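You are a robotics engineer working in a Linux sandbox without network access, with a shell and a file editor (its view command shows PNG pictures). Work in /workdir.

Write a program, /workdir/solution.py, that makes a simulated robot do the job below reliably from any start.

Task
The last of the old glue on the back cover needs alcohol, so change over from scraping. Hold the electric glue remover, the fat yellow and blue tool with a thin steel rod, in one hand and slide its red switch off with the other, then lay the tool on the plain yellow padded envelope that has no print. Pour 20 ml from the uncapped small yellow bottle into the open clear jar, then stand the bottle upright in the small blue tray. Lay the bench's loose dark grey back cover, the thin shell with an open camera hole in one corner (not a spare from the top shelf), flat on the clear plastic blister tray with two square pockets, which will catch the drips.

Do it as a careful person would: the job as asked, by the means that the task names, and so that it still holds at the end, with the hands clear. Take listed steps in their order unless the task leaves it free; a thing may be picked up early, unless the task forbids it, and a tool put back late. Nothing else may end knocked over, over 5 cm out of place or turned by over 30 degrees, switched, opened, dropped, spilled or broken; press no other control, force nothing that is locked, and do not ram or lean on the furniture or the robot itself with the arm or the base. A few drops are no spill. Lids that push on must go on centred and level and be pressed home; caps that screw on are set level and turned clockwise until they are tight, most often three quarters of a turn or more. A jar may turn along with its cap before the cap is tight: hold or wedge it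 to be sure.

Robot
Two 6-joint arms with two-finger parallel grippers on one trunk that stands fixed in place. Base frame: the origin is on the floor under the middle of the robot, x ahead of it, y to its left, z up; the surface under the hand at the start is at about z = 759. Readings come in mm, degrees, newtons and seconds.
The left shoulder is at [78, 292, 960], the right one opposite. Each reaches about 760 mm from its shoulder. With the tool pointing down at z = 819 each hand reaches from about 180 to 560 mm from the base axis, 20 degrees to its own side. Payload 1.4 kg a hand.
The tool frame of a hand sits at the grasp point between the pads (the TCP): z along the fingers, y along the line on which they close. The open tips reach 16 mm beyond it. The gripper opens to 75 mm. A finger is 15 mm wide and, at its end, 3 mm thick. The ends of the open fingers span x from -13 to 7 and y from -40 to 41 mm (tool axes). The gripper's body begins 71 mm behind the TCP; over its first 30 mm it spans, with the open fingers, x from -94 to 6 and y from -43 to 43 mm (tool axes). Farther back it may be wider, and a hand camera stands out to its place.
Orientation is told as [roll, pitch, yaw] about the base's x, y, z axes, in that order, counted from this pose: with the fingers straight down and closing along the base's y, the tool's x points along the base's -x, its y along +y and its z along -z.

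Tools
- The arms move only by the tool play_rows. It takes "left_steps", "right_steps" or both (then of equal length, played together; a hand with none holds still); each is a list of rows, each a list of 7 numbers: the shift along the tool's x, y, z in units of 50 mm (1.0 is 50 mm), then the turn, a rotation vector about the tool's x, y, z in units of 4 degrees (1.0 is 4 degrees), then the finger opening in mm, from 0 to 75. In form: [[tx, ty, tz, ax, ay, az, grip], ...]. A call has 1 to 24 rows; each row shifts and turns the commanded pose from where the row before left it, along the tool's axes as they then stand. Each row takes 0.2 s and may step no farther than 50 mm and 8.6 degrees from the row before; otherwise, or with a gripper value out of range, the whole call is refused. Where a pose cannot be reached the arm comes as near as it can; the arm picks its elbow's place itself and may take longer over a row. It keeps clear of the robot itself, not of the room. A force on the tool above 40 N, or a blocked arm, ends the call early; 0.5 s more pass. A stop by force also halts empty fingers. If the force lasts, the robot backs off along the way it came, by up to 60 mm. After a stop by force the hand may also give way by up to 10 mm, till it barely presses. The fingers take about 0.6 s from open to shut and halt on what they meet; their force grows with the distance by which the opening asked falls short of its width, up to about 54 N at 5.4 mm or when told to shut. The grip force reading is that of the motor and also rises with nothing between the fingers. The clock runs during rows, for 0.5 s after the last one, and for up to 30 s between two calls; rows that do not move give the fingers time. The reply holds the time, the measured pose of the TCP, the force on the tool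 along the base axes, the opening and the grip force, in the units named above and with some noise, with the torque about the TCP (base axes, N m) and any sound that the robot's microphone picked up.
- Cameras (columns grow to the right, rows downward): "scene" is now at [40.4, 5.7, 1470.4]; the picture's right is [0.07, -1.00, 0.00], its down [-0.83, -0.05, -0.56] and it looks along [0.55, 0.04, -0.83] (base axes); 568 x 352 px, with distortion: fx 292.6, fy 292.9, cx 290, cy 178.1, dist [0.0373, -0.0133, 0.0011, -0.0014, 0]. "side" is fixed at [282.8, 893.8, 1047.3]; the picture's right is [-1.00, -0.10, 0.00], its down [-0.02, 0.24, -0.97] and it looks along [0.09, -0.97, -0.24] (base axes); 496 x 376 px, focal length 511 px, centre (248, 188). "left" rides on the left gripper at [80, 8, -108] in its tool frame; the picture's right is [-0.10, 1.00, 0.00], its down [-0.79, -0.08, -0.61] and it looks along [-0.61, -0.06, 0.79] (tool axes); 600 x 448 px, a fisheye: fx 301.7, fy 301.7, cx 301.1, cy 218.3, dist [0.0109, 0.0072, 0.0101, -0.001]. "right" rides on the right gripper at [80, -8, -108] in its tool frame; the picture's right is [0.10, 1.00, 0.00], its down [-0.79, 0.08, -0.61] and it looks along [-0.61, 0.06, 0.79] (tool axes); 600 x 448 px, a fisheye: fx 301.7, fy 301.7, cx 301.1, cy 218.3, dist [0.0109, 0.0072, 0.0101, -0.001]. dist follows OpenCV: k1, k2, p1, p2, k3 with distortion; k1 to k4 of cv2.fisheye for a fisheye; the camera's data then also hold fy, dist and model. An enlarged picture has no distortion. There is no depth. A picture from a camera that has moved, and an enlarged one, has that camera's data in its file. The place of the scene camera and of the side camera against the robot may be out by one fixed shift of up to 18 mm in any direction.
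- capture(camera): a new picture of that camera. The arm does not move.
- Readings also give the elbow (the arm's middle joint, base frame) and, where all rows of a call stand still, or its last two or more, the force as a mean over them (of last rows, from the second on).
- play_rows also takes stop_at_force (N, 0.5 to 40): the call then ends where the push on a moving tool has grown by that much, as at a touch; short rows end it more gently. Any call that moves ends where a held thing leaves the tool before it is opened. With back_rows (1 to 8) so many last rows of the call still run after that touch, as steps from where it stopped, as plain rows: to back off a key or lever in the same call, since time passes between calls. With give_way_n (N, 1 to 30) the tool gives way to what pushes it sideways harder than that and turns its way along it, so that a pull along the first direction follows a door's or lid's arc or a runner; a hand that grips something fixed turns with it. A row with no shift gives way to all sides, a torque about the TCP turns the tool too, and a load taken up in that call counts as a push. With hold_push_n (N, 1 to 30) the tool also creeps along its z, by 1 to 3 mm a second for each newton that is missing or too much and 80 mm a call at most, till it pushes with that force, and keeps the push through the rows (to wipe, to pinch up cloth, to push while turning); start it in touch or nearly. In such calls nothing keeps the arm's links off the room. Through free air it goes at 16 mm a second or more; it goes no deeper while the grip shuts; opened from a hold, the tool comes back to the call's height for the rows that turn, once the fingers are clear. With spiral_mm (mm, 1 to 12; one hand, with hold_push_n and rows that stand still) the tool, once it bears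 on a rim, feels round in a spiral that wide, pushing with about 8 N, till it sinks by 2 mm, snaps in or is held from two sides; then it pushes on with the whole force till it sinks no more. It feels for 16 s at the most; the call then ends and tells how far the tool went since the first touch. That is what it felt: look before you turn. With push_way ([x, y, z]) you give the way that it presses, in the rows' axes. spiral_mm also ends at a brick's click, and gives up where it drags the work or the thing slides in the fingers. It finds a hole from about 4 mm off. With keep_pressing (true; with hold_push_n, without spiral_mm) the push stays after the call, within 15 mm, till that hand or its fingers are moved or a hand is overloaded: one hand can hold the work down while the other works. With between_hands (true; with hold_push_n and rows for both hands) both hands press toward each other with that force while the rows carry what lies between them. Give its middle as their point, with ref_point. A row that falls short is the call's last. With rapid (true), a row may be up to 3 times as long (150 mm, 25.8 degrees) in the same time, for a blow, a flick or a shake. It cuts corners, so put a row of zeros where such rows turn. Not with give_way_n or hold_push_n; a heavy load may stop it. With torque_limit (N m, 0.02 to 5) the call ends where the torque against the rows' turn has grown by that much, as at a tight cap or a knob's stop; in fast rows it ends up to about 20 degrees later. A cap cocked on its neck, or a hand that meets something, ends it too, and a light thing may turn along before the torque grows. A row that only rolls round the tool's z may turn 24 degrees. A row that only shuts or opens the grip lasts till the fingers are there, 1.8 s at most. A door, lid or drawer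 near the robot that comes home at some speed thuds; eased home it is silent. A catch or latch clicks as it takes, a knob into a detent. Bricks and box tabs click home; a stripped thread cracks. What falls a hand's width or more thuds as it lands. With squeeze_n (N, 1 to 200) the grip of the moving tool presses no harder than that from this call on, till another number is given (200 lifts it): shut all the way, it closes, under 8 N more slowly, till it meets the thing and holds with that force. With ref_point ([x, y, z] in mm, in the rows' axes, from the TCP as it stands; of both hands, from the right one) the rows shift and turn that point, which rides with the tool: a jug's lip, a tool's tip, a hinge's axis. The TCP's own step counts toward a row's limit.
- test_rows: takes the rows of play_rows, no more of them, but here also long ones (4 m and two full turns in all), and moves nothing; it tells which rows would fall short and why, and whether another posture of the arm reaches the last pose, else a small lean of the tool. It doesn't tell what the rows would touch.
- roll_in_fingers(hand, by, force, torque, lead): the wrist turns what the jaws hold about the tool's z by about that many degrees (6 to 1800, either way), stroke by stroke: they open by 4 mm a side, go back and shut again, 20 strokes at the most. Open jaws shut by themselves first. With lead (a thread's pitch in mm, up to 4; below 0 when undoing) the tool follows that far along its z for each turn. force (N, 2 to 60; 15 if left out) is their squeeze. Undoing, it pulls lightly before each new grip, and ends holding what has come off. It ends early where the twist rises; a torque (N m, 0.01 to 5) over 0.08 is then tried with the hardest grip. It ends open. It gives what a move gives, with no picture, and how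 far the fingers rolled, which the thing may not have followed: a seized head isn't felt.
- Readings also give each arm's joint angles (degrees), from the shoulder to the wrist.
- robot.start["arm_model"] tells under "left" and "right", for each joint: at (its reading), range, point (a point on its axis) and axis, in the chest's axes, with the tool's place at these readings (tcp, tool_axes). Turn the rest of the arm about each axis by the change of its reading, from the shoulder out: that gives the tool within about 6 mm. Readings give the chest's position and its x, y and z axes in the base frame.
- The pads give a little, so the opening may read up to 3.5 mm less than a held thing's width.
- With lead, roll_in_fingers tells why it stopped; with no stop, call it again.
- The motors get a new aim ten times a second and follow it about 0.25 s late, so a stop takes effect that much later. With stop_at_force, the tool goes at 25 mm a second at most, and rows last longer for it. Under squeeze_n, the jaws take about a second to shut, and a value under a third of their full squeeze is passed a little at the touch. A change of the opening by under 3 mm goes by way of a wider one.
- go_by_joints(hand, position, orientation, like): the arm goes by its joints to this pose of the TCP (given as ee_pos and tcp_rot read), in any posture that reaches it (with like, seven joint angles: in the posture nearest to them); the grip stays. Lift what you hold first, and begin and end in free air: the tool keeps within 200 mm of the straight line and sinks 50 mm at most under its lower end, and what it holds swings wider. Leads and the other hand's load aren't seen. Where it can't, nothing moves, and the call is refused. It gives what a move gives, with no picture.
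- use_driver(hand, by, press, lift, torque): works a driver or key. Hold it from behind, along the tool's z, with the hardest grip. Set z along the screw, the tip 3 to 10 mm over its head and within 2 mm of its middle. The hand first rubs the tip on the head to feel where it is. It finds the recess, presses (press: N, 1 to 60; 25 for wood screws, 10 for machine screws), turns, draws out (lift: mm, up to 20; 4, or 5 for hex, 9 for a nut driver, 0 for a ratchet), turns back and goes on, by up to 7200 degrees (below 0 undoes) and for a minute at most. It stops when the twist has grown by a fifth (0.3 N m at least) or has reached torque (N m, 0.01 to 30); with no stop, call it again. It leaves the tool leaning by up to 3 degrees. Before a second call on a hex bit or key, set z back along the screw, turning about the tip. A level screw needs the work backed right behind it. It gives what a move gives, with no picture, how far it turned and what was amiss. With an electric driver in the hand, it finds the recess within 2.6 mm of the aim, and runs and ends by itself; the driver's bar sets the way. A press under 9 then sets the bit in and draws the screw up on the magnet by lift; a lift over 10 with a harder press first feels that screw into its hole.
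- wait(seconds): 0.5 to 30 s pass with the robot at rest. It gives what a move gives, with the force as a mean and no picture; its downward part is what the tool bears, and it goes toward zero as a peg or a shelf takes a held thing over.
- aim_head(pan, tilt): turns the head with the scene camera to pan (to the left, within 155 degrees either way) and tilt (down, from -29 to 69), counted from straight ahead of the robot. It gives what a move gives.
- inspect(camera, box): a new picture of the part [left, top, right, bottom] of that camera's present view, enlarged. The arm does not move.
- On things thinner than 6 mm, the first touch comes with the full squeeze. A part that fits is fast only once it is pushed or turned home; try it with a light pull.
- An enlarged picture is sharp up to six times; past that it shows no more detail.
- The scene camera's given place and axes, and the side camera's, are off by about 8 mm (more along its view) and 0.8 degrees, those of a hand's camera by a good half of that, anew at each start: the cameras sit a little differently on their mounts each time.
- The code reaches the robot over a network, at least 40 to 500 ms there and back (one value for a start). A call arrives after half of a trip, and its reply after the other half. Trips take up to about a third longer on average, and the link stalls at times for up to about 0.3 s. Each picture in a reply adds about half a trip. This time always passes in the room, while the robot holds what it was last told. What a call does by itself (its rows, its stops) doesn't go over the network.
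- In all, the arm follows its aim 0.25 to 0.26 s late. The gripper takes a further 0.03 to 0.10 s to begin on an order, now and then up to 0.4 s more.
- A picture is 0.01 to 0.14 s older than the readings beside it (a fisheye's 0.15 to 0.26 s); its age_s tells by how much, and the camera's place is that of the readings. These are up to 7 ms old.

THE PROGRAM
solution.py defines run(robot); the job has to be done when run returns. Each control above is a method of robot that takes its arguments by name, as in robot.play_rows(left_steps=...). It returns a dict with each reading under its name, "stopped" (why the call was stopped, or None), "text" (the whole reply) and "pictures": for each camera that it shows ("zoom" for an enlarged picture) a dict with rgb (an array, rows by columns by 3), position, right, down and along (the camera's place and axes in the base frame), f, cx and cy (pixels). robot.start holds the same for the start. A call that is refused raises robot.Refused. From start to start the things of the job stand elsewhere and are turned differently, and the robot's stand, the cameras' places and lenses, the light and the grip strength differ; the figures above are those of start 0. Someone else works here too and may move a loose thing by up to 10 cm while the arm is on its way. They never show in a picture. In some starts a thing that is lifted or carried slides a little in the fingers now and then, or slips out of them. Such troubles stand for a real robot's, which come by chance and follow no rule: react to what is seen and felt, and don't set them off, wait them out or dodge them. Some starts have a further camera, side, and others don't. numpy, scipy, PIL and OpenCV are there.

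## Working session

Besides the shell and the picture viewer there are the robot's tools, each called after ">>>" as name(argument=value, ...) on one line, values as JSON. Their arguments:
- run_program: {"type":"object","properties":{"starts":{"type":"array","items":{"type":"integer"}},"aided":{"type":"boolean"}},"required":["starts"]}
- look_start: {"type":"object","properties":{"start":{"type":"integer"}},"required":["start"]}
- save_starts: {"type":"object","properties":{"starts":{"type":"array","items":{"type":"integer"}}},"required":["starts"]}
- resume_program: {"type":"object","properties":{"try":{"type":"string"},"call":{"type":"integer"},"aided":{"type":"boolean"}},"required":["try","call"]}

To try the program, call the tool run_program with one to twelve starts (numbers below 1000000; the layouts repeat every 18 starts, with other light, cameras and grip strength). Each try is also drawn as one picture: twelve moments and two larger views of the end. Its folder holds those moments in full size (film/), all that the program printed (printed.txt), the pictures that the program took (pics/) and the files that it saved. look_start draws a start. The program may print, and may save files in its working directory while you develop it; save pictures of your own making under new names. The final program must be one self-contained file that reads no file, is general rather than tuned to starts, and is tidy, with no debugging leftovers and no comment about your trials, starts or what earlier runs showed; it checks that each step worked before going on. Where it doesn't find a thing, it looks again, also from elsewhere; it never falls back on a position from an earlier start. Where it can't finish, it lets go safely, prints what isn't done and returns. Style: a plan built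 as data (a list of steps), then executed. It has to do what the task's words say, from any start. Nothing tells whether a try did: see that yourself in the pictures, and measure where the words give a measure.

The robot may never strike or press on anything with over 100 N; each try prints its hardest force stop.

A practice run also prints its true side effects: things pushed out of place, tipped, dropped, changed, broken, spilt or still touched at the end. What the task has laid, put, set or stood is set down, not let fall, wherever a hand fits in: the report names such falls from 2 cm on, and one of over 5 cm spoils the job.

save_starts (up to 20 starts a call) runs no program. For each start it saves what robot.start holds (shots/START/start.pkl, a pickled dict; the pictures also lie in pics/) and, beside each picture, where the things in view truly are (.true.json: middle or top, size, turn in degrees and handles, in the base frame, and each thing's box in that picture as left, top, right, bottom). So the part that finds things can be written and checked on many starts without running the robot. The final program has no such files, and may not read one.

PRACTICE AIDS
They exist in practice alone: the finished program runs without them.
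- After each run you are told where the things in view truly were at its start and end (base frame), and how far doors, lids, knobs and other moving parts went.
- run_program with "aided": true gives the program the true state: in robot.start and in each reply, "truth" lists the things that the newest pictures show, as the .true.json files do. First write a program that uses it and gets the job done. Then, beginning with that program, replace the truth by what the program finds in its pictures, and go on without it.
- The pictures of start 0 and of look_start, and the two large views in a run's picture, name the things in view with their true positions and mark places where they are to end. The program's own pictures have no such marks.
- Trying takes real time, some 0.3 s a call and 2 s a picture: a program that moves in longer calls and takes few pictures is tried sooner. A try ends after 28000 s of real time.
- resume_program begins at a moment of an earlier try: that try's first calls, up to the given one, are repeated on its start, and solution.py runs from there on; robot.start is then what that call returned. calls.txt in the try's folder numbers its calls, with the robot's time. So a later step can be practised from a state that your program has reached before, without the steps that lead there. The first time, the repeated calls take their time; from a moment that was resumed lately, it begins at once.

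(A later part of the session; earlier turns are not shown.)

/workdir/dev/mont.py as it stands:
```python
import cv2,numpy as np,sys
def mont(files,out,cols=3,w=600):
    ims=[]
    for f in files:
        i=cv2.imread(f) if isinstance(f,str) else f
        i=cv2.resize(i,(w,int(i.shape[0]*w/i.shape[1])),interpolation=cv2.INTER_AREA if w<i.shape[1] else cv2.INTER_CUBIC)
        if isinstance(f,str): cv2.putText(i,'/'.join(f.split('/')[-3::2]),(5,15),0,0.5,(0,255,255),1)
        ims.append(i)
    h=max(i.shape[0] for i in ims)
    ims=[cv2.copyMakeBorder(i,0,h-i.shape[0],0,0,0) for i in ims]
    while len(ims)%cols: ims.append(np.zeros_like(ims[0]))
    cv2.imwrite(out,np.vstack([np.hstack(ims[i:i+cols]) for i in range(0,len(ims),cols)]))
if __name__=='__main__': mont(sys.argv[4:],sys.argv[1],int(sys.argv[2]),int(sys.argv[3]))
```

View /tmp/m.png

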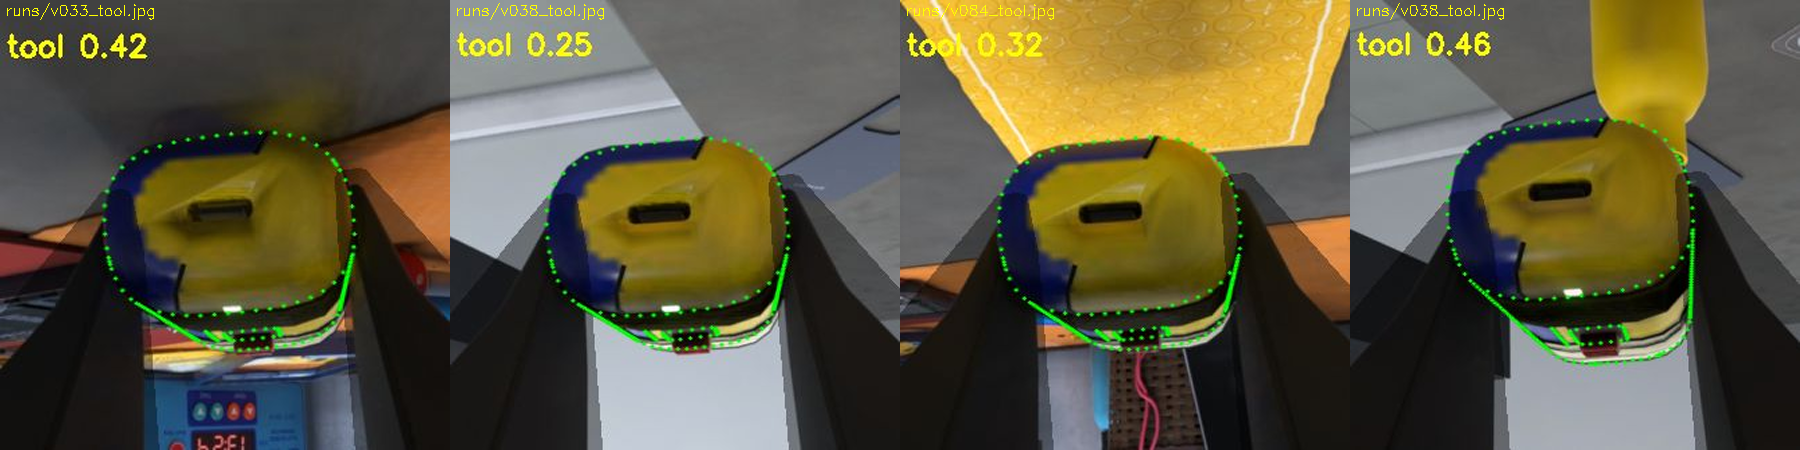

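>>> run_program(starts=[90,91,92,93,94,95,96,97,98,99,100,101])

```text
start 90: the program ran to its end; ended at 553 s after 323 calls; force stops 0; side effects: none; picture: runs/029_start90/film.png
truly, at the start (base frame, mm): electric glue remover middle [583.0, 179.0, 772.0], turned -38.0 degrees; wide padded envelope middle [284.0, 321.0, 761.0], turned -171.0 degrees; yellow needle bottle middle [477.0, 3.0, 806.0], turned 17.0 degrees; alcohol jar middle [481.0, 126.0, 791.0], turned -105.0 degrees; screw tray middle [357.0, 145.0, 765.0], turned 178.0 degrees; phone back cover middle [304.0, -244.0, 760.0], turned 8.0 degrees; two-pocket blister tray middle [483.0, -223.0, 762.0], turned -61.0 degrees; charging cable middle [585.0, -346.0, 763.0]; replacement screen middle [658.0, -207.0, 761.0], turned -29.0 degrees; clamping rubber band middle [695.0, -295.0, 766.0]; rubber-banded phone middle [695.0, -295.0, 766.0], turned -24.0 degrees; charging plug middle [596.0, -49.0, 767.0], turned -9.0 degrees; charging board middle [652.0, -95.0, 761.0], turned -94.0 degrees; glue tube cap middle [730.0, -430.0, 773.0], turned -90.0 degrees; needle cap middle [500.0, 450.0, 783.0], turned -90.0 degrees; jar lid middle [500.0, 550.0, 765.0], turned -90.0 degrees
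truly, at the end (base frame, mm): electric glue remover middle [282.0, 324.0, 774.0], turned -65.0 degrees; wide padded envelope middle [283.0, 320.0, 760.0], turned -171.0 degrees; yellow needle bottle middle [360.0, 148.0, 809.0], turned 60.0 degrees; alcohol jar middle [481.0, 126.0, 791.0], turned -105.0 degrees; screw tray middle [357.0, 145.0, 765.0], turned 178.0 degrees; phone back cover middle [476.0, -230.0, 768.0], turned -61.0 degrees; two-pocket blister tray middle [483.0, -223.0, 762.0], turned -61.0 degrees; glue remover rod middle [314.0, 254.0, 775.0], turned to 707005.0 degrees (shut 0.0, open 360.0); needle cap middle [500.0, 450.0, 783.0], turned -90.0 degrees; jar lid middle [500.0, 550.0, 765.0], turned -90.0 degrees; charging cable middle [585.0, -346.0, 764.0]
truly, parts that move: glue remover switch slides from 0 (shut) to 6 (open) mm: 6 at the start, 0 to 6 on the way, 0 at the end; screwdriver swivel turns from 0 (shut) to 360 (open) degrees: 0 at the start, 0 to 0 on the way, 0 at the end; glue remover rod turns from 0 (shut) to 360 (open) degrees: 301650 at the start, 301650 to 707005 on the way, 707005 at the end; charging port slides from 0 (shut) to 0 (open) mm: -0 at the start, -0 to -0 on the way, -0 at the end
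Done: 19.0 of 20 ml poured
270 take the cover is no longer where it was seen

start 91: the program ran to its end; ended at 415 s after 317 calls; force stops 0; side effects: none; picture: runs/029_start91/film.png
truly, at the start (base frame, mm): electric glue remover middle [583.0, 179.0, 772.0], turned -38.0 degrees; wide padded envelope middle [316.0, 384.0, 761.0], turned -53.0 degrees; yellow needle bottle middle [440.0, -11.0, 806.0], turned -85.0 degrees; alcohol jar middle [401.0, 152.0, 791.0], turned 131.0 degrees; screw tray middle [329.0, -92.0, 765.0], turned 154.0 degrees; phone back cover middle [406.0, -294.0, 760.0], turned -77.0 degrees; two-pocket blister tray middle [476.0, -149.0, 762.0], turned 100.0 degrees; charging cable middle [585.0, -351.0, 763.0]; replacement screen middle [658.0, -207.0, 761.0], turned -29.0 degrees; clamping rubber band middle [695.0, -295.0, 766.0]; rubber-banded phone middle [695.0, -295.0, 766.0], turned -24.0 degrees; charging plug middle [596.0, -49.0, 767.0], turned -9.0 degrees; charging board middle [652.0, -95.0, 761.0], turned -94.0 degrees; glue tube cap middle [730.0, -430.0, 773.0], turned -90.0 degrees; glue tube middle [740.0, -167.0, 772.0], turned -66.0 degrees; SIM tray middle [691.0, -66.0, 763.0], turned -103.0 degrees
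truly, at the end (base frame, mm): electric glue remover middle [315.0, 379.0, 774.0], turned 51.0 degrees; wide padded envelope middle [316.0, 384.0, 760.0], turned -53.0 degrees; yellow needle bottle middle [327.0, -93.0, 809.0], turned 106.0 degrees; alcohol jar middle [401.0, 152.0, 791.0], turned 131.0 degrees; screw tray middle [329.0, -92.0, 765.0], turned 154.0 degrees; phone back cover middle [488.0, -160.0, 767.0], turned -69.0 degrees; two-pocket blister tray middle [475.0, -147.0, 762.0], turned 100.0 degrees; glue remover rod middle [363.0, 439.0, 774.0], turned to 582579.6 degrees (shut 0.0, open 360.0); needle cap middle [500.0, 450.0, 783.0], turned -90.0 degrees; jar lid middle [500.0, 550.0, 765.0], turned -90.0 degrees; charging cable middle [592.0, -339.0, 763.0]
truly, parts that move: glue remover switch slides from 0 (shut) to 6 (open) mm: 6 at the start, -0 to 6 on the way, 0 at the end; screwdriver swivel turns from 0 (shut) to 360 (open) degrees: 0 at the start, 0 to 0 on the way, 0 at the end; glue remover rod turns from 0 (shut) to 360 (open) degrees: 271024 at the start, 271024 to 582580 on the way, 582580 at the end; charging port slides from 0 (shut) to 0 (open) mm: -0.1 at the start, -0.1 to -0.1 on the way, -0.1 at the end
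Done: 19.5 of 20 ml poured

start 92: the program ran to its end; ended at 401 s after 313 calls; force stops 0; side effects: none; picture: runs/029_start92/film.png
truly, at the start (base frame, mm): electric glue remover middle [583.0, 179.0, 772.0], turned -38.0 degrees; glue remover switch middle [582.0, 179.0, 787.0], slid to 6.0 (shut 0.0, open 6.0); wide padded envelope middle [360.0, 312.0, 761.0], turned -32.0 degrees; yellow needle bottle middle [357.0, -78.0, 806.0], turned -57.0 degrees; alcohol jar middle [413.0, 49.0, 791.0], turned -117.0 degrees; screw tray middle [277.0, 31.0, 765.0], turned 13.0 degrees; phone back cover middle [305.0, -244.0, 760.0], turned -28.0 degrees; two-pocket blister tray middle [451.0, -220.0, 761.0], turned 178.0 degrees; needle cap middle [500.0, 450.0, 783.0], turned -90.0 degrees; charging cable middle [585.0, -351.0, 762.0]; jar lid middle [500.0, 550.0, 765.0], turned -90.0 degrees; screwdriver swivel middle [642.0, 169.0, 768.0], turned to 0.0 degrees (shut 0.0, open 360.0); replacement screen middle [658.0, -207.0, 761.0], turned -29.0 degrees; glue remover rod middle [644.0, 131.0, 773.0], turned to 41972.1 degrees (shut 0.0, open 360.0); clamping rubber band middle [695.0, -295.0, 766.0]; rubber-banded phone middle [695.0, -295.0, 766.0], turned -24.0 degrees
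truly, at the end (base frame, mm): electric glue remover middle [361.0, 312.0, 774.0], turned 48.0 degrees; wide padded envelope middle [362.0, 311.0, 760.0], turned -31.0 degrees; yellow needle bottle middle [277.0, 27.0, 809.0], turned 175.0 degrees; alcohol jar middle [413.0, 49.0, 791.0], turned -117.0 degrees; screw tray middle [277.0, 31.0, 765.0], turned 13.0 degrees; phone back cover middle [447.0, -221.0, 764.0], turned -1.0 degrees; two-pocket blister tray middle [447.0, -221.0, 761.0], turned 179.0 degrees; glue remover rod middle [412.0, 369.0, 775.0], turned to 567848.4 degrees (shut 0.0, open 360.0); needle cap middle [500.0, 450.0, 783.0], turned -90.0 degrees; jar lid middle [500.0, 550.0, 765.0], turned -90.0 degrees; charging cable middle [585.0, -351.0, 762.0]
truly, parts that move: glue remover switch slides from 0 (shut) to 6 (open) mm: 6 at the start, -0 to 6 on the way, 0 at the end; screwdriver swivel turns from 0 (shut) to 360 (open) degrees: 0 at the start, 0 to 0 on the way, 0 at the end; glue remover rod turns from 0 (shut) to 360 (open) degrees: 41972.1 at the start, 41972.1 to 567848 on the way, 567848 at the end; charging port slides from 0 (shut) to 0 (open) mm: -0 at the start, -0 to -0 on the way, -0 at the end
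Done: 20.2 of 20 ml poured

start 93: the program ran to its end; ended at 509 s after 328 calls; force stops 0; side effects: none; picture: runs/029_start93/film.png
truly, at the start (base frame, mm): electric glue remover middle [583.0, 179.0, 772.0], turned -38.0 degrees; glue remover switch middle [582.0, 179.0, 787.0], slid to 6.0 (shut 0.0, open 6.0); wide padded envelope middle [347.0, 313.0, 761.0], turned 78.0 degrees; yellow needle bottle middle [428.0, -133.0, 806.0], turned 128.0 degrees; alcohol jar middle [360.0, 147.0, 791.0], turned 82.0 degrees; screw tray middle [389.0, 3.0, 765.0], turned -169.0 degrees; phone back cover middle [303.0, -103.0, 760.0], turned 72.0 degrees; two-pocket blister tray middle [478.0, -288.0, 761.0], turned -91.0 degrees; charging cable middle [586.0, -347.0, 763.0]; replacement screen middle [658.0, -207.0, 761.0], turned -29.0 degrees; clamping rubber band middle [695.0, -295.0, 766.0]; rubber-banded phone middle [695.0, -295.0, 766.0], turned -24.0 degrees; charging plug middle [596.0, -49.0, 767.0], turned -9.0 degrees; charging board middle [652.0, -95.0, 761.0], turned -94.0 degrees; needle cap middle [500.0, 450.0, 783.0], turned -90.0 degrees; glue tube cap middle [730.0, -430.0, 773.0], turned -90.0 degrees
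truly, at the end (base frame, mm): electric glue remover middle [341.0, 318.0, 774.0], turned -27.0 degrees; wide padded envelope middle [347.0, 313.0, 760.0], turned 78.0 degrees; yellow needle bottle middle [386.0, 4.0, 809.0], turned 137.0 degrees; alcohol jar middle [360.0, 147.0, 791.0], turned 82.0 degrees; screw tray middle [389.0, 3.0, 765.0], turned -169.0 degrees; phone back cover middle [475.0, -291.0, 767.0], turned 88.0 degrees; two-pocket blister tray middle [478.0, -288.0, 761.0], turned -91.0 degrees; needle cap middle [500.0, 450.0, 783.0], turned -90.0 degrees; glue remover rod middle [410.0, 283.0, 775.0], turned to 658957.5 degrees (shut 0.0, open 360.0); jar lid middle [500.0, 550.0, 765.0], turned -90.0 degrees; charging cable middle [586.0, -347.0, 763.0]
truly, parts that move: glue remover switch slides from 0 (shut) to 6 (open) mm: 6 at the start, -0 to 6 on the way, 0 at the end; screwdriver swivel turns from 0 (shut) to 360 (open) degrees: 0 at the start, 0 to 0 on the way, 0 at the end; glue remover rod turns from 0 (shut) to 360 (open) degrees: 292969 at the start, 292969 to 658958 on the way, 658958 at the end; charging port slides from 0 (shut) to 0 (open) mm: -0 at the start, -0 to -0 on the way, -0 at the end
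114 take the fingers did not get round the bottle
Done: 19.4 of 20 ml poured

start 94: the program ran to its end; ended at 419 s after 341 calls; force stops 0; side effects: none; picture: runs/029_start94/film.png
truly, at the start (base frame, mm): electric glue remover middle [633.0, 179.0, 772.0], turned -38.0 degrees; wide padded envelope middle [422.0, 328.0, 761.0], turned 32.0 degrees; yellow needle bottle middle [393.0, -68.0, 806.0], turned -110.0 degrees; alcohol jar middle [468.0, -18.0, 791.0], turned -171.0 degrees; screw tray middle [378.0, 109.0, 765.0], turned 53.0 degrees; phone back cover middle [323.0, -272.0, 760.0], turned 14.0 degrees; two-pocket blister tray middle [510.0, -218.0, 761.0], turned 37.0 degrees; charging cable middle [636.0, -351.0, 763.0]; replacement screen middle [708.0, -207.0, 761.0], turned -29.0 degrees; clamping rubber band middle [745.0, -295.0, 766.0]; rubber-banded phone middle [745.0, -295.0, 766.0], turned -24.0 degrees; charging plug middle [646.0, -49.0, 767.0], turned -9.0 degrees; charging board middle [702.0, -95.0, 761.0], turned -94.0 degrees; needle cap middle [550.0, 450.0, 783.0], turned -90.0 degrees; jar lid middle [550.0, 550.0, 765.0], turned -90.0 degrees; glue tube cap middle [780.0, -430.0, 773.0], turned -90.0 degrees
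truly, at the end (base frame, mm): electric glue remover middle [419.0, 332.0, 774.0], turned -58.0 degrees; wide padded envelope middle [422.0, 328.0, 760.0], turned 32.0 degrees; yellow needle bottle middle [377.0, 106.0, 809.0], turned 94.0 degrees; alcohol jar middle [468.0, -18.0, 791.0], turned -171.0 degrees; screw tray middle [378.0, 109.0, 765.0], turned 53.0 degrees; phone back cover middle [512.0, -211.0, 765.0], turned -154.0 degrees; two-pocket blister tray middle [517.0, -212.0, 761.0], turned 38.0 degrees; glue remover rod middle [460.0, 266.0, 775.0], turned to 580388.5 degrees (shut 0.0, open 360.0); needle cap middle [550.0, 450.0, 783.0], turned -90.0 degrees; jar lid middle [550.0, 550.0, 765.0], turned -90.0 degrees
truly, parts that move: glue remover switch slides from 0 (shut) to 6 (open) mm: 6 at the start, -0 to 6 on the way, 0 at the end; screwdriver swivel turns from 0 (shut) to 360 (open) degrees: 0 at the start, 0 to 0 on the way, 0 at the end; glue remover rod turns from 0 (shut) to 360 (open) degrees: 275068 at the start, 275068 to 580388 on the way, 580388 at the end; charging port slides from 0 (shut) to 0 (open) mm: 0 at the start, 0 to 0 on the way, 0 at the end
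Done: 20.0 of 20 ml poured

start 95: the program ran to its end; ended at 505 s after 341 calls; force stops 0; side effects: none; picture: runs/029_start95/film.png
truly, at the start (base frame, mm): electric glue remover middle [533.0, 179.0, 772.0], turned -38.0 degrees; glue remover switch middle [532.0, 179.0, 787.0], slid to 6.0 (shut 0.0, open 6.0); wide padded envelope middle [410.0, 338.0, 761.0], turned -59.0 degrees; yellow needle bottle middle [325.0, -120.0, 806.0], turned -22.0 degrees; alcohol jar middle [389.0, -3.0, 791.0], turned 6.0 degrees; screw tray middle [281.0, 7.0, 765.0], turned 104.0 degrees; phone back cover middle [256.0, -235.0, 760.0], turned 169.0 degrees; two-pocket blister tray middle [400.0, -277.0, 761.0], turned 168.0 degrees; charging cable middle [535.0, -351.0, 762.0]; needle cap middle [450.0, 450.0, 783.0], turned -90.0 degrees; replacement screen middle [608.0, -207.0, 761.0], turned -29.0 degrees; screwdriver swivel middle [592.0, 169.0, 768.0], turned to 0.0 degrees (shut 0.0, open 360.0); clamping rubber band middle [645.0, -295.0, 766.0]; rubber-banded phone middle [645.0, -295.0, 766.0], turned -24.0 degrees; jar lid middle [450.0, 550.0, 765.0], turned -90.0 degrees; glue remover rod middle [594.0, 131.0, 773.0], turned to 42996.6 degrees (shut 0.0, open 360.0)
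truly, at the end (base frame, mm): electric glue remover middle [411.0, 335.0, 774.0], turned 31.0 degrees; wide padded envelope middle [410.0, 338.0, 760.0], turned -59.0 degrees; yellow needle bottle middle [280.0, 11.0, 809.0], turned -29.0 degrees; alcohol jar middle [389.0, -3.0, 791.0], turned 6.0 degrees; screw tray middle [281.0, 7.0, 765.0], turned 104.0 degrees; phone back cover middle [403.0, -280.0, 764.0], turned -11.0 degrees; two-pocket blister tray middle [403.0, -283.0, 761.0], turned 168.0 degrees; needle cap middle [450.0, 450.0, 783.0], turned -90.0 degrees; jar lid middle [450.0, 550.0, 765.0], turned -90.0 degrees; glue remover rod middle [478.0, 375.0, 775.0], turned to 611351.2 degrees (shut 0.0, open 360.0); charging cable middle [536.0, -352.0, 762.0]; solder reel middle [622.0, 600.0, 771.0], turned -90.0 degrees
truly, parts that move: glue remover switch slides from 0 (shut) to 6 (open) mm: 6 at the start, -0 to 6 on the way, 0 at the end; screwdriver swivel turns from 0 (shut) to 360 (open) degrees: 0 at the start, 0 to 0 on the way, 0 at the end; glue remover rod turns from 0 (shut) to 360 (open) degrees: 42996.6 at the start, 42996.6 to 611351 on the way, 611351 at the end; charging port slides from 0 (shut) to 0 (open) mm: 0 at the start, 0 to 0 on the way, 0 at the end
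Done: 19.3 of 20 ml poured
277 take the cover is not in the hand

start 96: the program ran to its end; ended at 437 s after 325 calls; force stops 0; side effects: none; picture: runs/029_start96/film.png
truly, at the start (base frame, mm): electric glue remover middle [533.0, 229.0, 772.0], turned -38.0 degrees; glue remover switch middle [532.0, 229.0, 787.0], slid to 6.0 (shut 0.0, open 6.0); wide padded envelope middle [271.0, 395.0, 761.0], turned 140.0 degrees; yellow needle bottle middle [411.0, 56.0, 806.0], turned -106.0 degrees; alcohol jar middle [381.0, 168.0, 791.0], turned -165.0 degrees; screw tray middle [276.0, 153.0, 765.0], turned 55.0 degrees; phone back cover middle [264.0, -231.0, 760.0], turned -29.0 degrees; two-pocket blister tray middle [405.0, -169.0, 763.0], turned 166.0 degrees; charging cable middle [535.0, -299.0, 764.0]; clamping rubber band middle [645.0, -245.0, 766.0]; rubber-banded phone middle [645.0, -245.0, 766.0], turned -24.0 degrees; replacement screen middle [608.0, -157.0, 761.0], turned -29.0 degrees; glue tube cap middle [680.0, -380.0, 773.0], turned -90.0 degrees; vacuum switch middle [737.0, -287.0, 809.0], slid to -0.0 (shut 0.0, open 8.0); charging board middle [602.0, -45.0, 761.0], turned -94.0 degrees; charging plug middle [546.0, 1.0, 767.0], turned -9.0 degrees
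truly, at the end (base frame, mm): electric glue remover middle [271.0, 390.0, 774.0], turned 65.0 degrees; wide padded envelope middle [273.0, 394.0, 760.0], turned 140.0 degrees; yellow needle bottle middle [275.0, 156.0, 809.0], turned -76.0 degrees; alcohol jar middle [381.0, 168.0, 791.0], turned -165.0 degrees; screw tray middle [276.0, 153.0, 765.0], turned 55.0 degrees; phone back cover middle [402.0, -175.0, 764.0], turned -12.0 degrees; two-pocket blister tray middle [404.0, -171.0, 761.0], turned 167.0 degrees; glue remover rod middle [304.0, 461.0, 775.0], turned to 634040.7 degrees (shut 0.0, open 360.0); needle cap middle [450.0, 500.0, 783.0], turned -90.0 degrees; jar lid middle [450.0, 600.0, 765.0], turned -90.0 degrees; charging cable middle [535.0, -299.0, 764.0]; microfibre cloth middle [598.0, -655.0, 761.0]
truly, parts that move: glue remover switch slides from 0 (shut) to 6 (open) mm: 6 at the start, 0 to 6 on the way, -0 at the end; vacuum switch slides from 0 (shut) to 8 (open) mm: -0 at the start, -0 to -0 on the way, -0 at the end; screwdriver swivel turns from 0 (shut) to 360 (open) degrees: 0 at the start, 0 to 0 on the way, 0 at the end; glue remover rod turns from 0 (shut) to 360 (open) degrees: 275014 at the start, 275014 to 634041 on the way, 634041 at the end; charging port slides from 0 (shut) to 0 (open) mm: 0 at the start, 0 to 0 on the way, 0 at the end
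Done: 19.9 of 20 ml poured

start 97: the program ran to its end; ended at 3922 s after 1077 calls; force stops 1, the hardest at 40 N; side effects: glue remover tipped; driver silver was pushed out of place; picture: runs/029_start97/film.png
truly, at the start (base frame, mm): electric glue remover middle [633.0, 229.0, 772.0], turned -38.0 degrees; wide padded envelope middle [422.0, 407.0, 761.0], turned -51.0 degrees; yellow needle bottle middle [352.0, 24.0, 806.0], turned -68.0 degrees; alcohol jar middle [516.0, 210.0, 791.0], turned -64.0 degrees; screw tray middle [362.0, 143.0, 765.0], turned 140.0 degrees; phone back cover middle [350.0, -132.0, 760.0], turned -75.0 degrees; two-pocket blister tray middle [503.0, -211.0, 761.0], turned -8.0 degrees; charging cable middle [635.0, -301.0, 762.0]; replacement screen middle [708.0, -157.0, 761.0], turned -29.0 degrees; clamping rubber band middle [745.0, -245.0, 766.0]; rubber-banded phone middle [745.0, -245.0, 766.0], turned -24.0 degrees; glue tube cap middle [780.0, -380.0, 773.0], turned -90.0 degrees; charging plug middle [646.0, 1.0, 767.0], turned -9.0 degrees; charging board middle [702.0, -45.0, 761.0], turned -94.0 degrees; needle cap middle [550.0, 500.0, 783.0], turned -90.0 degrees; SIM card middle [712.0, -20.0, 762.0], turned -82.0 degrees
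truly, at the end (base frame, mm): electric glue remover middle [649.0, 218.0, 776.0], turned -80.0 degrees; wide padded envelope middle [422.0, 407.0, 761.0], turned -51.0 degrees; yellow needle bottle middle [363.0, 144.0, 809.0], turned 152.0 degrees; alcohol jar middle [509.0, 207.0, 791.0], turned -64.0 degrees; screw tray middle [362.0, 143.0, 765.0], turned 140.0 degrees; phone back cover middle [503.0, -210.0, 764.0], turned 172.0 degrees; two-pocket blister tray middle [500.0, -211.0, 761.0], turned -7.0 degrees; needle cap middle [550.0, 500.0, 783.0], turned -90.0 degrees; jar lid middle [550.0, 600.0, 765.0], turned -90.0 degrees
truly, parts that move: glue remover switch slides from 0 (shut) to 6 (open) mm: 6 at the start, 0 to 6 on the way, 0 at the end; screwdriver swivel turns from 0 (shut) to 360 (open) degrees: 0 at the start, 0 to 45 on the way, 44.9 at the end; glue remover rod turns from 0 (shut) to 360 (open) degrees: 266710 at the start, 266710 to 2.19344e+06 on the way, 2.19341e+06 at the end; charging port slides from 0 (shut) to 0 (open) mm: -0 at the start, -0.1 to -0 on the way, -0.1 at the end
35 take the tool is not in the hand
143 take the tool does not lie ready to be taken
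249 take the tool does not lie ready to be taken
277 take the tool is not where it was seen
361 take the tool does not lie ready to be taken
433 take the tool does not lie ready to be taken
Not done: slide the glue remover's switch off (the tool does not lie ready to be taken)
505 take the tool does not lie ready to be taken
577 take the tool does not lie ready to be taken
649 take the tool does not lie ready to be taken
721 take the tool does not lie ready to be taken
791 take the tool does not lie ready to be taken
860 take the tool does not lie ready to be taken
Not done: lay the glue remover on the envelope (the tool does not lie ready to be taken)
Done: 20.2 of 20 ml poured

start 98: the program ran to its end; ended at 414 s after 316 calls; force stops 0; side effects: none; picture: runs/029_start98/film.png
truly, at the start (base frame, mm): electric glue remover middle [583.0, 179.0, 772.0], turned -38.0 degrees; glue remover switch middle [582.0, 179.0, 787.0], slid to 6.0 (shut 0.0, open 6.0); wide padded envelope middle [354.0, 385.0, 761.0], turned -150.0 degrees; yellow needle bottle middle [437.0, 86.0, 806.0], turned -18.0 degrees; alcohol jar middle [369.0, 188.0, 791.0], turned -173.0 degrees; screw tray middle [356.0, 6.0, 765.0], turned -161.0 degrees; phone back cover middle [284.0, -211.0, 760.0], turned 27.0 degrees; two-pocket blister tray middle [445.0, -180.0, 761.0], turned 176.0 degrees; charging cable middle [585.0, -351.0, 762.0]; replacement screen middle [658.0, -207.0, 761.0], turned -29.0 degrees; clamping rubber band middle [695.0, -295.0, 766.0]; rubber-banded phone middle [695.0, -295.0, 766.0], turned -24.0 degrees; charging plug middle [596.0, -49.0, 767.0], turned -9.0 degrees; charging board middle [652.0, -95.0, 761.0], turned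 -94.0 degrees; glue tube cap middle [730.0, -430.0, 773.0], turned -90.0 degrees; glue tube middle [740.0, -167.0, 772.0], turned -66.0 degrees
truly, at the end (base frame, mm): electric glue remover middle [352.0, 389.0, 774.0], turned -60.0 degrees; wide padded envelope middle [355.0, 385.0, 760.0], turned -150.0 degrees; yellow needle bottle middle [342.0, 26.0, 809.0], turned -23.0 degrees; alcohol jar middle [369.0, 188.0, 791.0], turned -173.0 degrees; screw tray middle [345.0, 20.0, 765.0], turned -161.0 degrees; phone back cover middle [445.0, -180.0, 764.0], turned 177.0 degrees; two-pocket blister tray middle [447.0, -180.0, 761.0], turned 176.0 degrees; glue remover rod middle [392.0, 323.0, 775.0], turned to 570404.5 degrees (shut 0.0, open 360.0); needle cap middle [500.0, 450.0, 783.0], turned -90.0 degrees; jar lid middle [500.0, 550.0, 765.0], turned -90.0 degrees; charging cable middle [585.0, -351.0, 762.0]
truly, parts that move: glue remover switch slides from 0 (shut) to 6 (open) mm: 6 at the start, -0 to 6 on the way, 0 at the end; screwdriver swivel turns from 0 (shut) to 360 (open) degrees: 0 at the start, 0 to 0 on the way, 0 at the end; glue remover rod turns from 0 (shut) to 360 (open) degrees: 271886 at the start, 271886 to 570404 on the way, 570404 at the end; charging port slides from 0 (shut) to 0 (open) mm: -0 at the start, -0 to -0 on the way, -0 at the end
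Done: 19.6 of 20 ml poured

start 99: the program ran to its end; ended at 557 s after 459 calls; force stops 0; side effects: none; picture: runs/029_start99/film.png
truly, at the start (base frame, mm): electric glue remover middle [683.0, 79.0, 772.0], turned -38.0 degrees; wide padded envelope middle [460.0, 213.0, 761.0], turned -100.0 degrees; yellow needle bottle middle [502.0, -18.0, 806.0], turned 50.0 degrees; alcohol jar middle [445.0, 62.0, 791.0], turned 2.0 degrees; screw tray middle [408.0, -36.0, 765.0], turned -106.0 degrees; phone back cover middle [414.0, -352.0, 760.0], turned -43.0 degrees; two-pocket blister tray middle [579.0, -328.0, 761.0], turned -6.0 degrees; charging cable middle [686.0, -451.0, 764.0]; charging plug middle [696.0, -149.0, 767.0], turned -9.0 degrees; replacement screen middle [758.0, -307.0, 761.0], turned -29.0 degrees; charging board middle [752.0, -195.0, 761.0], turned -94.0 degrees; opened phone middle [711.0, -52.0, 766.0], turned -9.0 degrees; red silicone mat top [788.0, -75.0, 762.0], turned -90.0 degrees; jar lid middle [600.0, 450.0, 765.0], turned -90.0 degrees; clamping rubber band middle [795.0, -395.0, 766.0]; rubber-banded phone middle [795.0, -395.0, 766.0], turned -24.0 degrees
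truly, at the end (base frame, mm): electric glue remover middle [455.0, 212.0, 774.0], turned -10.0 degrees; glue remover switch middle [448.0, 214.0, 789.0], slid to 0.0 (shut 0.0, open 6.0); wide padded envelope middle [460.0, 213.0, 760.0], turned -100.0 degrees; yellow needle bottle middle [408.0, -35.0, 809.0], turned 54.0 degrees; alcohol jar middle [445.0, 62.0, 791.0], turned 2.0 degrees; screw tray middle [409.0, -35.0, 765.0], turned -106.0 degrees; phone back cover middle [590.0, -328.0, 767.0], turned 159.0 degrees; two-pocket blister tray middle [599.0, -322.0, 761.0], turned -6.0 degrees; jar lid middle [600.0, 450.0, 765.0], turned -90.0 degrees; needle cap middle [600.0, 350.0, 783.0], turned -90.0 degrees; glue remover rod middle [532.0, 199.0, 775.0], turned to 1156772.0 degrees (shut 0.0, open 360.0)
truly, parts that move: glue remover switch slides from 0 (shut) to 6 (open) mm: 6 at the start, -0 to 6 on the way, 0 at the end; screwdriver swivel turns from 0 (shut) to 360 (open) degrees: 0 at the start, 0 to 0 on the way, 0 at the end; glue remover rod turns from 0 (shut) to 360 (open) degrees: 272264 at the start, 272264 to 1.15677e+06 on the way, 1.15677e+06 at the end; charging port slides from 0 (shut) to 0 (open) mm: -0 at the start, -0 to -0 on the way, -0 at the end
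Done: 19.5 of 20 ml poured

start 100: the program ran to its end; ended at 524 s after 318 calls; force stops 0; side effects: none; picture: runs/029_start100/film.png
truly, at the start (base frame, mm): electric glue remover middle [633.0, 229.0, 772.0], turned -38.0 degrees; wide padded envelope middle [378.0, 383.0, 761.0], turned 148.0 degrees; yellow needle bottle middle [446.0, 2.0, 806.0], turned 49.0 degrees; alcohol jar middle [502.0, 106.0, 791.0], turned 121.0 degrees; screw tray middle [380.0, 176.0, 765.0], turned 159.0 degrees; phone back cover middle [344.0, -234.0, 760.0], turned 14.0 degrees; two-pocket blister tray middle [486.0, -251.0, 761.0], turned -172.0 degrees; charging cable middle [635.0, -301.0, 762.0]; replacement screen middle [708.0, -157.0, 761.0], turned -29.0 degrees; clamping rubber band middle [745.0, -245.0, 766.0]; rubber-banded phone middle [745.0, -245.0, 766.0], turned -24.0 degrees; glue tube cap middle [780.0, -380.0, 773.0], turned -90.0 degrees; charging plug middle [646.0, 1.0, 767.0], turned -9.0 degrees; needle cap middle [550.0, 500.0, 783.0], turned -90.0 degrees; glue tube middle [790.0, -117.0, 772.0], turned -66.0 degrees
truly, at the end (base frame, mm): electric glue remover middle [377.0, 377.0, 774.0], turned 57.0 degrees; wide padded envelope middle [378.0, 383.0, 760.0], turned 148.0 degrees; yellow needle bottle middle [379.0, 175.0, 809.0], turned -121.0 degrees; alcohol jar middle [502.0, 106.0, 791.0], turned 122.0 degrees; screw tray middle [380.0, 176.0, 765.0], turned 159.0 degrees; phone back cover middle [483.0, -256.0, 764.0], turned 8.0 degrees; two-pocket blister tray middle [482.0, -253.0, 761.0], turned -172.0 degrees; glue remover rod middle [420.0, 442.0, 775.0], turned to 701904.2 degrees (shut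 0.0, open 360.0); needle cap middle [550.0, 500.0, 783.0], turned -90.0 degrees; jar lid middle [550.0, 600.0, 765.0], turned -90.0 degrees
truly, parts that move: glue remover switch slides from 0 (shut) to 6 (open) mm: 6 at the start, -0 to 6 on the way, 0 at the end; screwdriver swivel turns from 0 (shut) to 360 (open) degrees: 0 at the start, 0 to 0 on the way, 0 at the end; glue remover rod turns from 0 (shut) to 360 (open) degrees: 296312 at the start, 296312 to 701904 on the way, 701904 at the end; charging port slides from 0 (shut) to 0 (open) mm: -0 at the start, -0 to -0 on the way, -0 at the end
Done: 19.9 of 20 ml poured

start 101: the program ran to its end; ended at 478 s after 313 calls; force stops 0; side effects: none; picture: runs/029_start101/film.png
truly, at the start (base frame, mm): electric glue remover middle [533.0, 179.0, 772.0], turned -38.0 degrees; glue remover switch middle [532.0, 179.0, 787.0], slid to 6.0 (shut 0.0, open 6.0); wide padded envelope middle [317.0, 347.0, 761.0], turned -63.0 degrees; yellow needle bottle middle [362.0, 11.0, 806.0], turned -30.0 degrees; alcohol jar middle [326.0, 113.0, 791.0], turned 67.0 degrees; screw tray middle [263.0, -18.0, 765.0], turned 91.0 degrees; phone back cover middle [230.0, -274.0, 760.0], turned 7.0 degrees; two-pocket blister tray middle [403.0, -266.0, 761.0], turned -8.0 degrees; charging cable middle [535.0, -351.0, 762.0]; replacement screen middle [608.0, -207.0, 761.0], turned -29.0 degrees; clamping rubber band middle [645.0, -295.0, 766.0]; rubber-banded phone middle [645.0, -295.0, 766.0], turned -24.0 degrees; charging board middle [602.0, -95.0, 761.0], turned -94.0 degrees; charging plug middle [546.0, -49.0, 767.0], turned -9.0 degrees; glue tube cap middle [680.0, -430.0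, 773.0], turned -90.0 degrees; needle cap middle [450.0, 450.0, 783.0], turned -90.0 degrees
truly, at the end (base frame, mm): electric glue remover middle [314.0, 341.0, 774.0], turned 41.0 degrees; wide padded envelope middle [317.0, 347.0, 760.0], turned -63.0 degrees; yellow needle bottle middle [261.0, -17.0, 809.0], turned -13.0 degrees; alcohol jar middle [326.0, 113.0, 791.0], turned 67.0 degrees; screw tray middle [263.0, -18.0, 765.0], turned 91.0 degrees; phone back cover middle [394.0, -274.0, 764.0], turned 173.0 degrees; two-pocket blister tray middle [396.0, -270.0, 761.0], turned -8.0 degrees; glue remover rod middle [372.0, 392.0, 775.0], turned to 671083.6 degrees (shut 0.0, open 360.0); needle cap middle [450.0, 450.0, 783.0], turned -90.0 degrees; jar lid middle [450.0, 550.0, 765.0], turned -90.0 degrees; charging cable middle [535.0, -351.0, 762.0]; solder reel middle [622.0, 600.0, 771.0], turned -90.0 degrees
truly, parts that move: glue remover switch slides from 0 (shut) to 6 (open) mm: 6 at the start, -0 to 6 on the way, 0 at the end; screwdriver swivel turns from 0 (shut) to 360 (open) degrees: 0 at the start, 0 to 0 on the way, 0 at the end; glue remover rod turns from 0 (shut) to 360 (open) degrees: 297067 at the start, 297067 to 671084 on the way, 671084 at the end; charging port slides from 0 (shut) to 0 (open) mm: -0 at the start, -0 to -0 on the way, -0 at the end
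Done: 19.4 of 20 ml poured
```

```bash
cd /workdir/dev; awk '$1>=25 && $1<=110' ../runs/029_start97/log.txt | awk '$2=="see"&&$5<0.6{next} $2=="mv"&&$4=="settle"{next} {print}' | grep -v ">> park\|>> look" | cut -c1-135 | head -48; cd ../runs/029_start97; ls v0[2-9]*tool*.jpg | tr '\n' ' ' | cut -c1-900
```

```text
31    mv l grip 3 at [614.  246.  788.3] lag [ 1.5 -0.1  5. ] [ 0.2 -0.4 -0.1] F [-3.9, -0.5, 1.0] w 35.4 15.2 t 65.4
32    mv l take 5 at [605.8 247.1 792.8] lag [ -6.7   1.  -15.5] [ 0.3  2.1 -0.1] F [6.9, 0.4, -3.0] w 35.4 15.2 t 67.0
32 >> check_hold [] cpu 56 wall 334
33 see tool check_hold 0.86 [625.8 229.4 770. ] tilt [2.5 0.5] yaw -41.2 
33    grip [-27.3  -0.6  22.1] z [ 28.1   0.9 -49.9] y [-1.1 57.3  0.4]
34   # play_rows stopped in row 4 (left hand): the held thing left the tool; the commanded pose is now the measured one []
34    mv l take 4 at [611.6 246.8 850.1] lag [0. 0. 0.] [ 0. -0. -0.] F [-4.2, 0.5, -0.5] w 17.3 0.0 t 69.6
34 >> check_hold [] cpu 57 wall 338
35    mv l grip 3 at [611.7 246.9 850.3] lag [0.1 0.1 0.2] [ 0. -0. -0.] F [0.2, 0.2, -1.3] w 74.9 0.1 t 71.2
35 !! check_hold Trouble('the tool is not in the hand')
35 !! take Trouble('the tool is not in the hand')
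35 >> take ['tool', 'envelope'] cpu 57 wall 340
35 >> approach ['tool', 'envelope'] cpu 57 wall 340
36    mv l travel 2 at [573.7 279.5 904.6] lag [ 0.3 -0.9 -4.4] [-0.4  0.5  0. ] F [2.1, -0.7, 0.8] w 54.5 0.1 t 72.9
37 see tool-65 spot 0.65 [654.  270.8 764.9] tilt [-0.7 -1.2] yaw -51.9 ('d', [21.8, 41.7, 5.9])
37 see tool-115 spot 0.60 [646.6 264.5 768.1] tilt [3.5 3.7] yaw -55.8 ('d', [14.5, 35.4, 9.1])
38 see jar spot 0.96 [517.9 209.7 760.8] tilt [0.2 0.6] yaw -0.8 ('d', [-1.1, -1.5, -0.5])
38 >> roll_back ['left', ''] cpu 81 wall 410
41 see tool-65 spot 0.66 [675.7 264.  767.1] tilt [0.  3.6] yaw -54.2 ('d', [21.7, -6.8, 2.2])
41 see tool-115 spot 0.63 [664.6 270.4 775.2] tilt [1.1 0.4] yaw -53.7 ('d', [10.6, -0.4, 10.3])
42    mv l grip 3 at [627.9 290.7 860.8] lag [ 1.8 -0.3 -5.7] [-0.2  0.3 -0.1] F [1.3, -0.7, -1.9] w 0.0 42.1 t 113.7
47    mv l travel 4 at [614.2 316.4 914.2] lag [ 0.4  0.9 -2.9] [ 0.1  0.6 -0.1] F [8.3, 2.7, 1.5] w 51.8 0.0 t 119.4
48 see tool-65 spot 0.70 [662.4 261.3 754.1] tilt [3.7 6. ] yaw -54.3 ('d', [2.9, 9.1, -13.0])
48 see tool-115 spot 0.69 [646.8 277.7 769. ] tilt [4.8 0.7] yaw -54.3 ('d', [-12.8, 25.4, 1.9])
49 see jar spot 0.96 [518.3 217.1 760.3] tilt [-0.9 -1.3] yaw -2.9 ('d', [0.3, 7.4, -0.5])
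49 >> roll_back ['left', ''] cpu 117 wall 547
53 see tool-65 spot 0.70 [670.7 246.7 750.9] tilt [1.6 4.7] yaw -54.4 ('d', [8.3, -14.7, -3.1])
53 see tool-115 spot 0.62 [660.9 260.4 758.2] tilt [-0.8  0.9] yaw -54.9 ('d', [-1.5, -1.0, 4.1])
54    mv l grip 3 at [647.7 286.2 847.2] lag [3.1 0.6 9.6] [-0.2 -1.2 -0.2] F [-5.6, -1.0, 0.4] w 0.1 29.9 t 160.3
70    mv l travel 3 at [613.2 299.  898.7] lag [ 4.3  0.6 -2.2] [ 0.2 -0.5  0.3] F [8.4, 1.3, 0.1] w 52.3 0.1 t 179.0
71 see tool-115 spot 0.67 [641.4 247.7 756.4] tilt [-0.8  0.4] yaw -38.5 ('d', [-13.0, 12.7, 5.5])
72 see jar spot 0.96 [519.  216.5 761.4] tilt [-0.9 -1.3] yaw -3.5 ('d', [0.7, -0.6, 1.1])
72 >> roll_back ['left', ''] cpu 148 wall 660
75 see tool-65 spot 0.62 [657.5 233.9 753.3] tilt [-1.   3.6] yaw -40.8 ('d', [16.1, -13.8, -3.1])
76    mv l grip 3 at [617.5 268.6 849.5] lag [ 2.4  1.8 -2.6] [-0.1 -0.3 -0.1] F [1.3, -0.3, -0.8] w 0.0 24.4 t 217.3
90    mv l travel 6 at [609.5 250.4 915.3] lag [2.4 0.9 8.9] [-0.5 -1.6  0.1] F [-6.8, -0.1, -1.7] w 51.6 0.0 t 235.2
91 see tool-115 spot 0.69 [632.7 236.7 761.7] tilt [-0.8  0.3] yaw -0.5 ('d', [3.7, 4.6, 5.2])
92 see jar spot 0.94 [518.5 211.4 763.4] tilt [0.4 0.3] yaw -3.3 ('d', [-0.5, -5.1, 2.0])
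92 >> roll_back ['left', ''] cpu 181 wall 750
96 see tool-65 spot 0.71 [650.1 235.1 749.1] tilt [-5.   4.6] yaw -0.6 ('d', [17.4, -1.5, -12.6])
96 see tool-115 spot 0.64 [624.7 234.1 767.4] tilt [2.9 1.9] yaw -0.2 ('d', [-8.0, -2.6, 5.8])
97    mv l grip 3 at [606.9 236.5 856.9] lag [ 1.1  1.3 -4.5] [-0.1  0.3 -0.3] F [5.0, -0.2, -0.5] w 0.0 38.8 t 276.1
110    mv l travel 3 at [575.6 217.2 896.5] lag [ 3.7  1.2 -2.6] [-0.3 -0.4 -0.4] F [-6.7, 1.6, -3.8] w 51.2 0.0 t 293.2
v024_tool.jpg v033_tool.jpg v037_tool-115.jpg v037_tool-65.jpg v037_tool.jpg v037_tool115.jpg v037_tool180.jpg v037_tool65.jpg v041_tool-115.jpg v041_tool-65.jpg v041_tool.jpg v041_tool115.jpg v041_tool180.jpg v041_tool65.jpg v048_tool-115.jpg v048_tool-65.jpg v048_tool.jpg v048_tool115.jpg v048_tool180.jpg v048_tool65.jpg v053_tool-115.jpg v053_tool-65.jpg v053_tool.jpg v053_tool115.jpg v053_tool180.jpg v053_tool65.jpg v071_tool-115.jpg v071_tool-65.jpg v071_tool.jpg v071_tool115.jpg v071_tool180.jpg v071_tool65.jpg v075_tool-115.jpg v075_tool-65.jpg v075_tool.jpg v075_tool115.jpg v075_tool180.jpg v075_tool65.jpg v091_tool-115.jpg v091_tool-65.jpg v091_tool.jpg v091_tool115.jpg v091_tool180.jpg v091_tool65.jpg v096_tool-115.jpg v096_tool-65.jpg v096_tool.jpg v096_tool115.jpg v096_tool180.jpg v096_tool65.jpg 
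```

```bash
cd /workdir/dev; R=../runs/029_start97; python mont.py /tmp/m.png 4 440 $R/v037_tool-65.jpg $R/v041_tool-65.jpg $R/v048_tool-115.jpg $R/v053_tool-65.jpg $R/v071_tool-115.jpg $R/v075_tool-65.jpg $R/v091_tool-115.jpg $R/v096_tool-65.jpg; sed -n '1,/^JAR_RADIUS/p' d_shapes.py | sed -n '/^def tool_shape\|^TOOL/,$p' | head -40; grep -n "def tool_shape" *.py | head -3
```

```text
def tool_shape(roll):
    """The glue remover as it lies when rolled about its rod; at 0 the switch is on top."""
    own = shift(z=-carry(turn(x=roll), girdle(0) - [0, 0, 12.5])[:, 2].min()) @ turn(x=roll) @ shift(z=-12.5)
    body = [girdle(x, scale) for x, scale in ((-50.5, 0.25), (-48, 0.66), (-43, 0.93), (-36, 1),
                                              (36, 1), (43, 0.93), (48, 0.78), (50.5, 0.59))]
    slot = [rounded(16.4, 9.3, 0.5, 25, -4.1), [(-14, -7.3, 24.5), (7, -7.3, 24.5)]]
    skin = dotted(girdle(0))
    skin = skin[carry(turn(x=roll), skin[:, 3:])[:, 1] < -0.7, :3]
    blue, yellow = skin[:, 1] < -9, (skin[:, 1] > 6) | (skin[:, 1] > -6) & (skin[:, 2] < 12)
    zones = [("blue", 1, skin[blue], (-10, -3, 4)), ("yellow", 1.5, skin[yellow], (-41, -10, -3, 4)),
             ("pale", 1, skin, (12, 20, 28, 36))]
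    return Shape(55, 36 if roll % 180 else 25, 360, lines=[] if roll else slot,
                 bands=[carry(own, line) for line in [girdle(x) for x in (-36, -13.8, 7, 39)] + slot * bool(roll)],
                 solids=[carry(own, np.vstack(body))], extra=[carry(own, (x, 0, 12.5)) for x in (70, 85, 100, 113)],
                 patches=[(colour, weight, carry(own, np.vstack([part + [x, 0, 0] for x in xs])))
                          for colour, weight, part, xs in zones if len(part)])


JAR_RADIUS, FIRST_LEVEL = 28.17, 26.5       # of the liquid in the jar
d_shapes.py:30:def tool_shape(roll):
```

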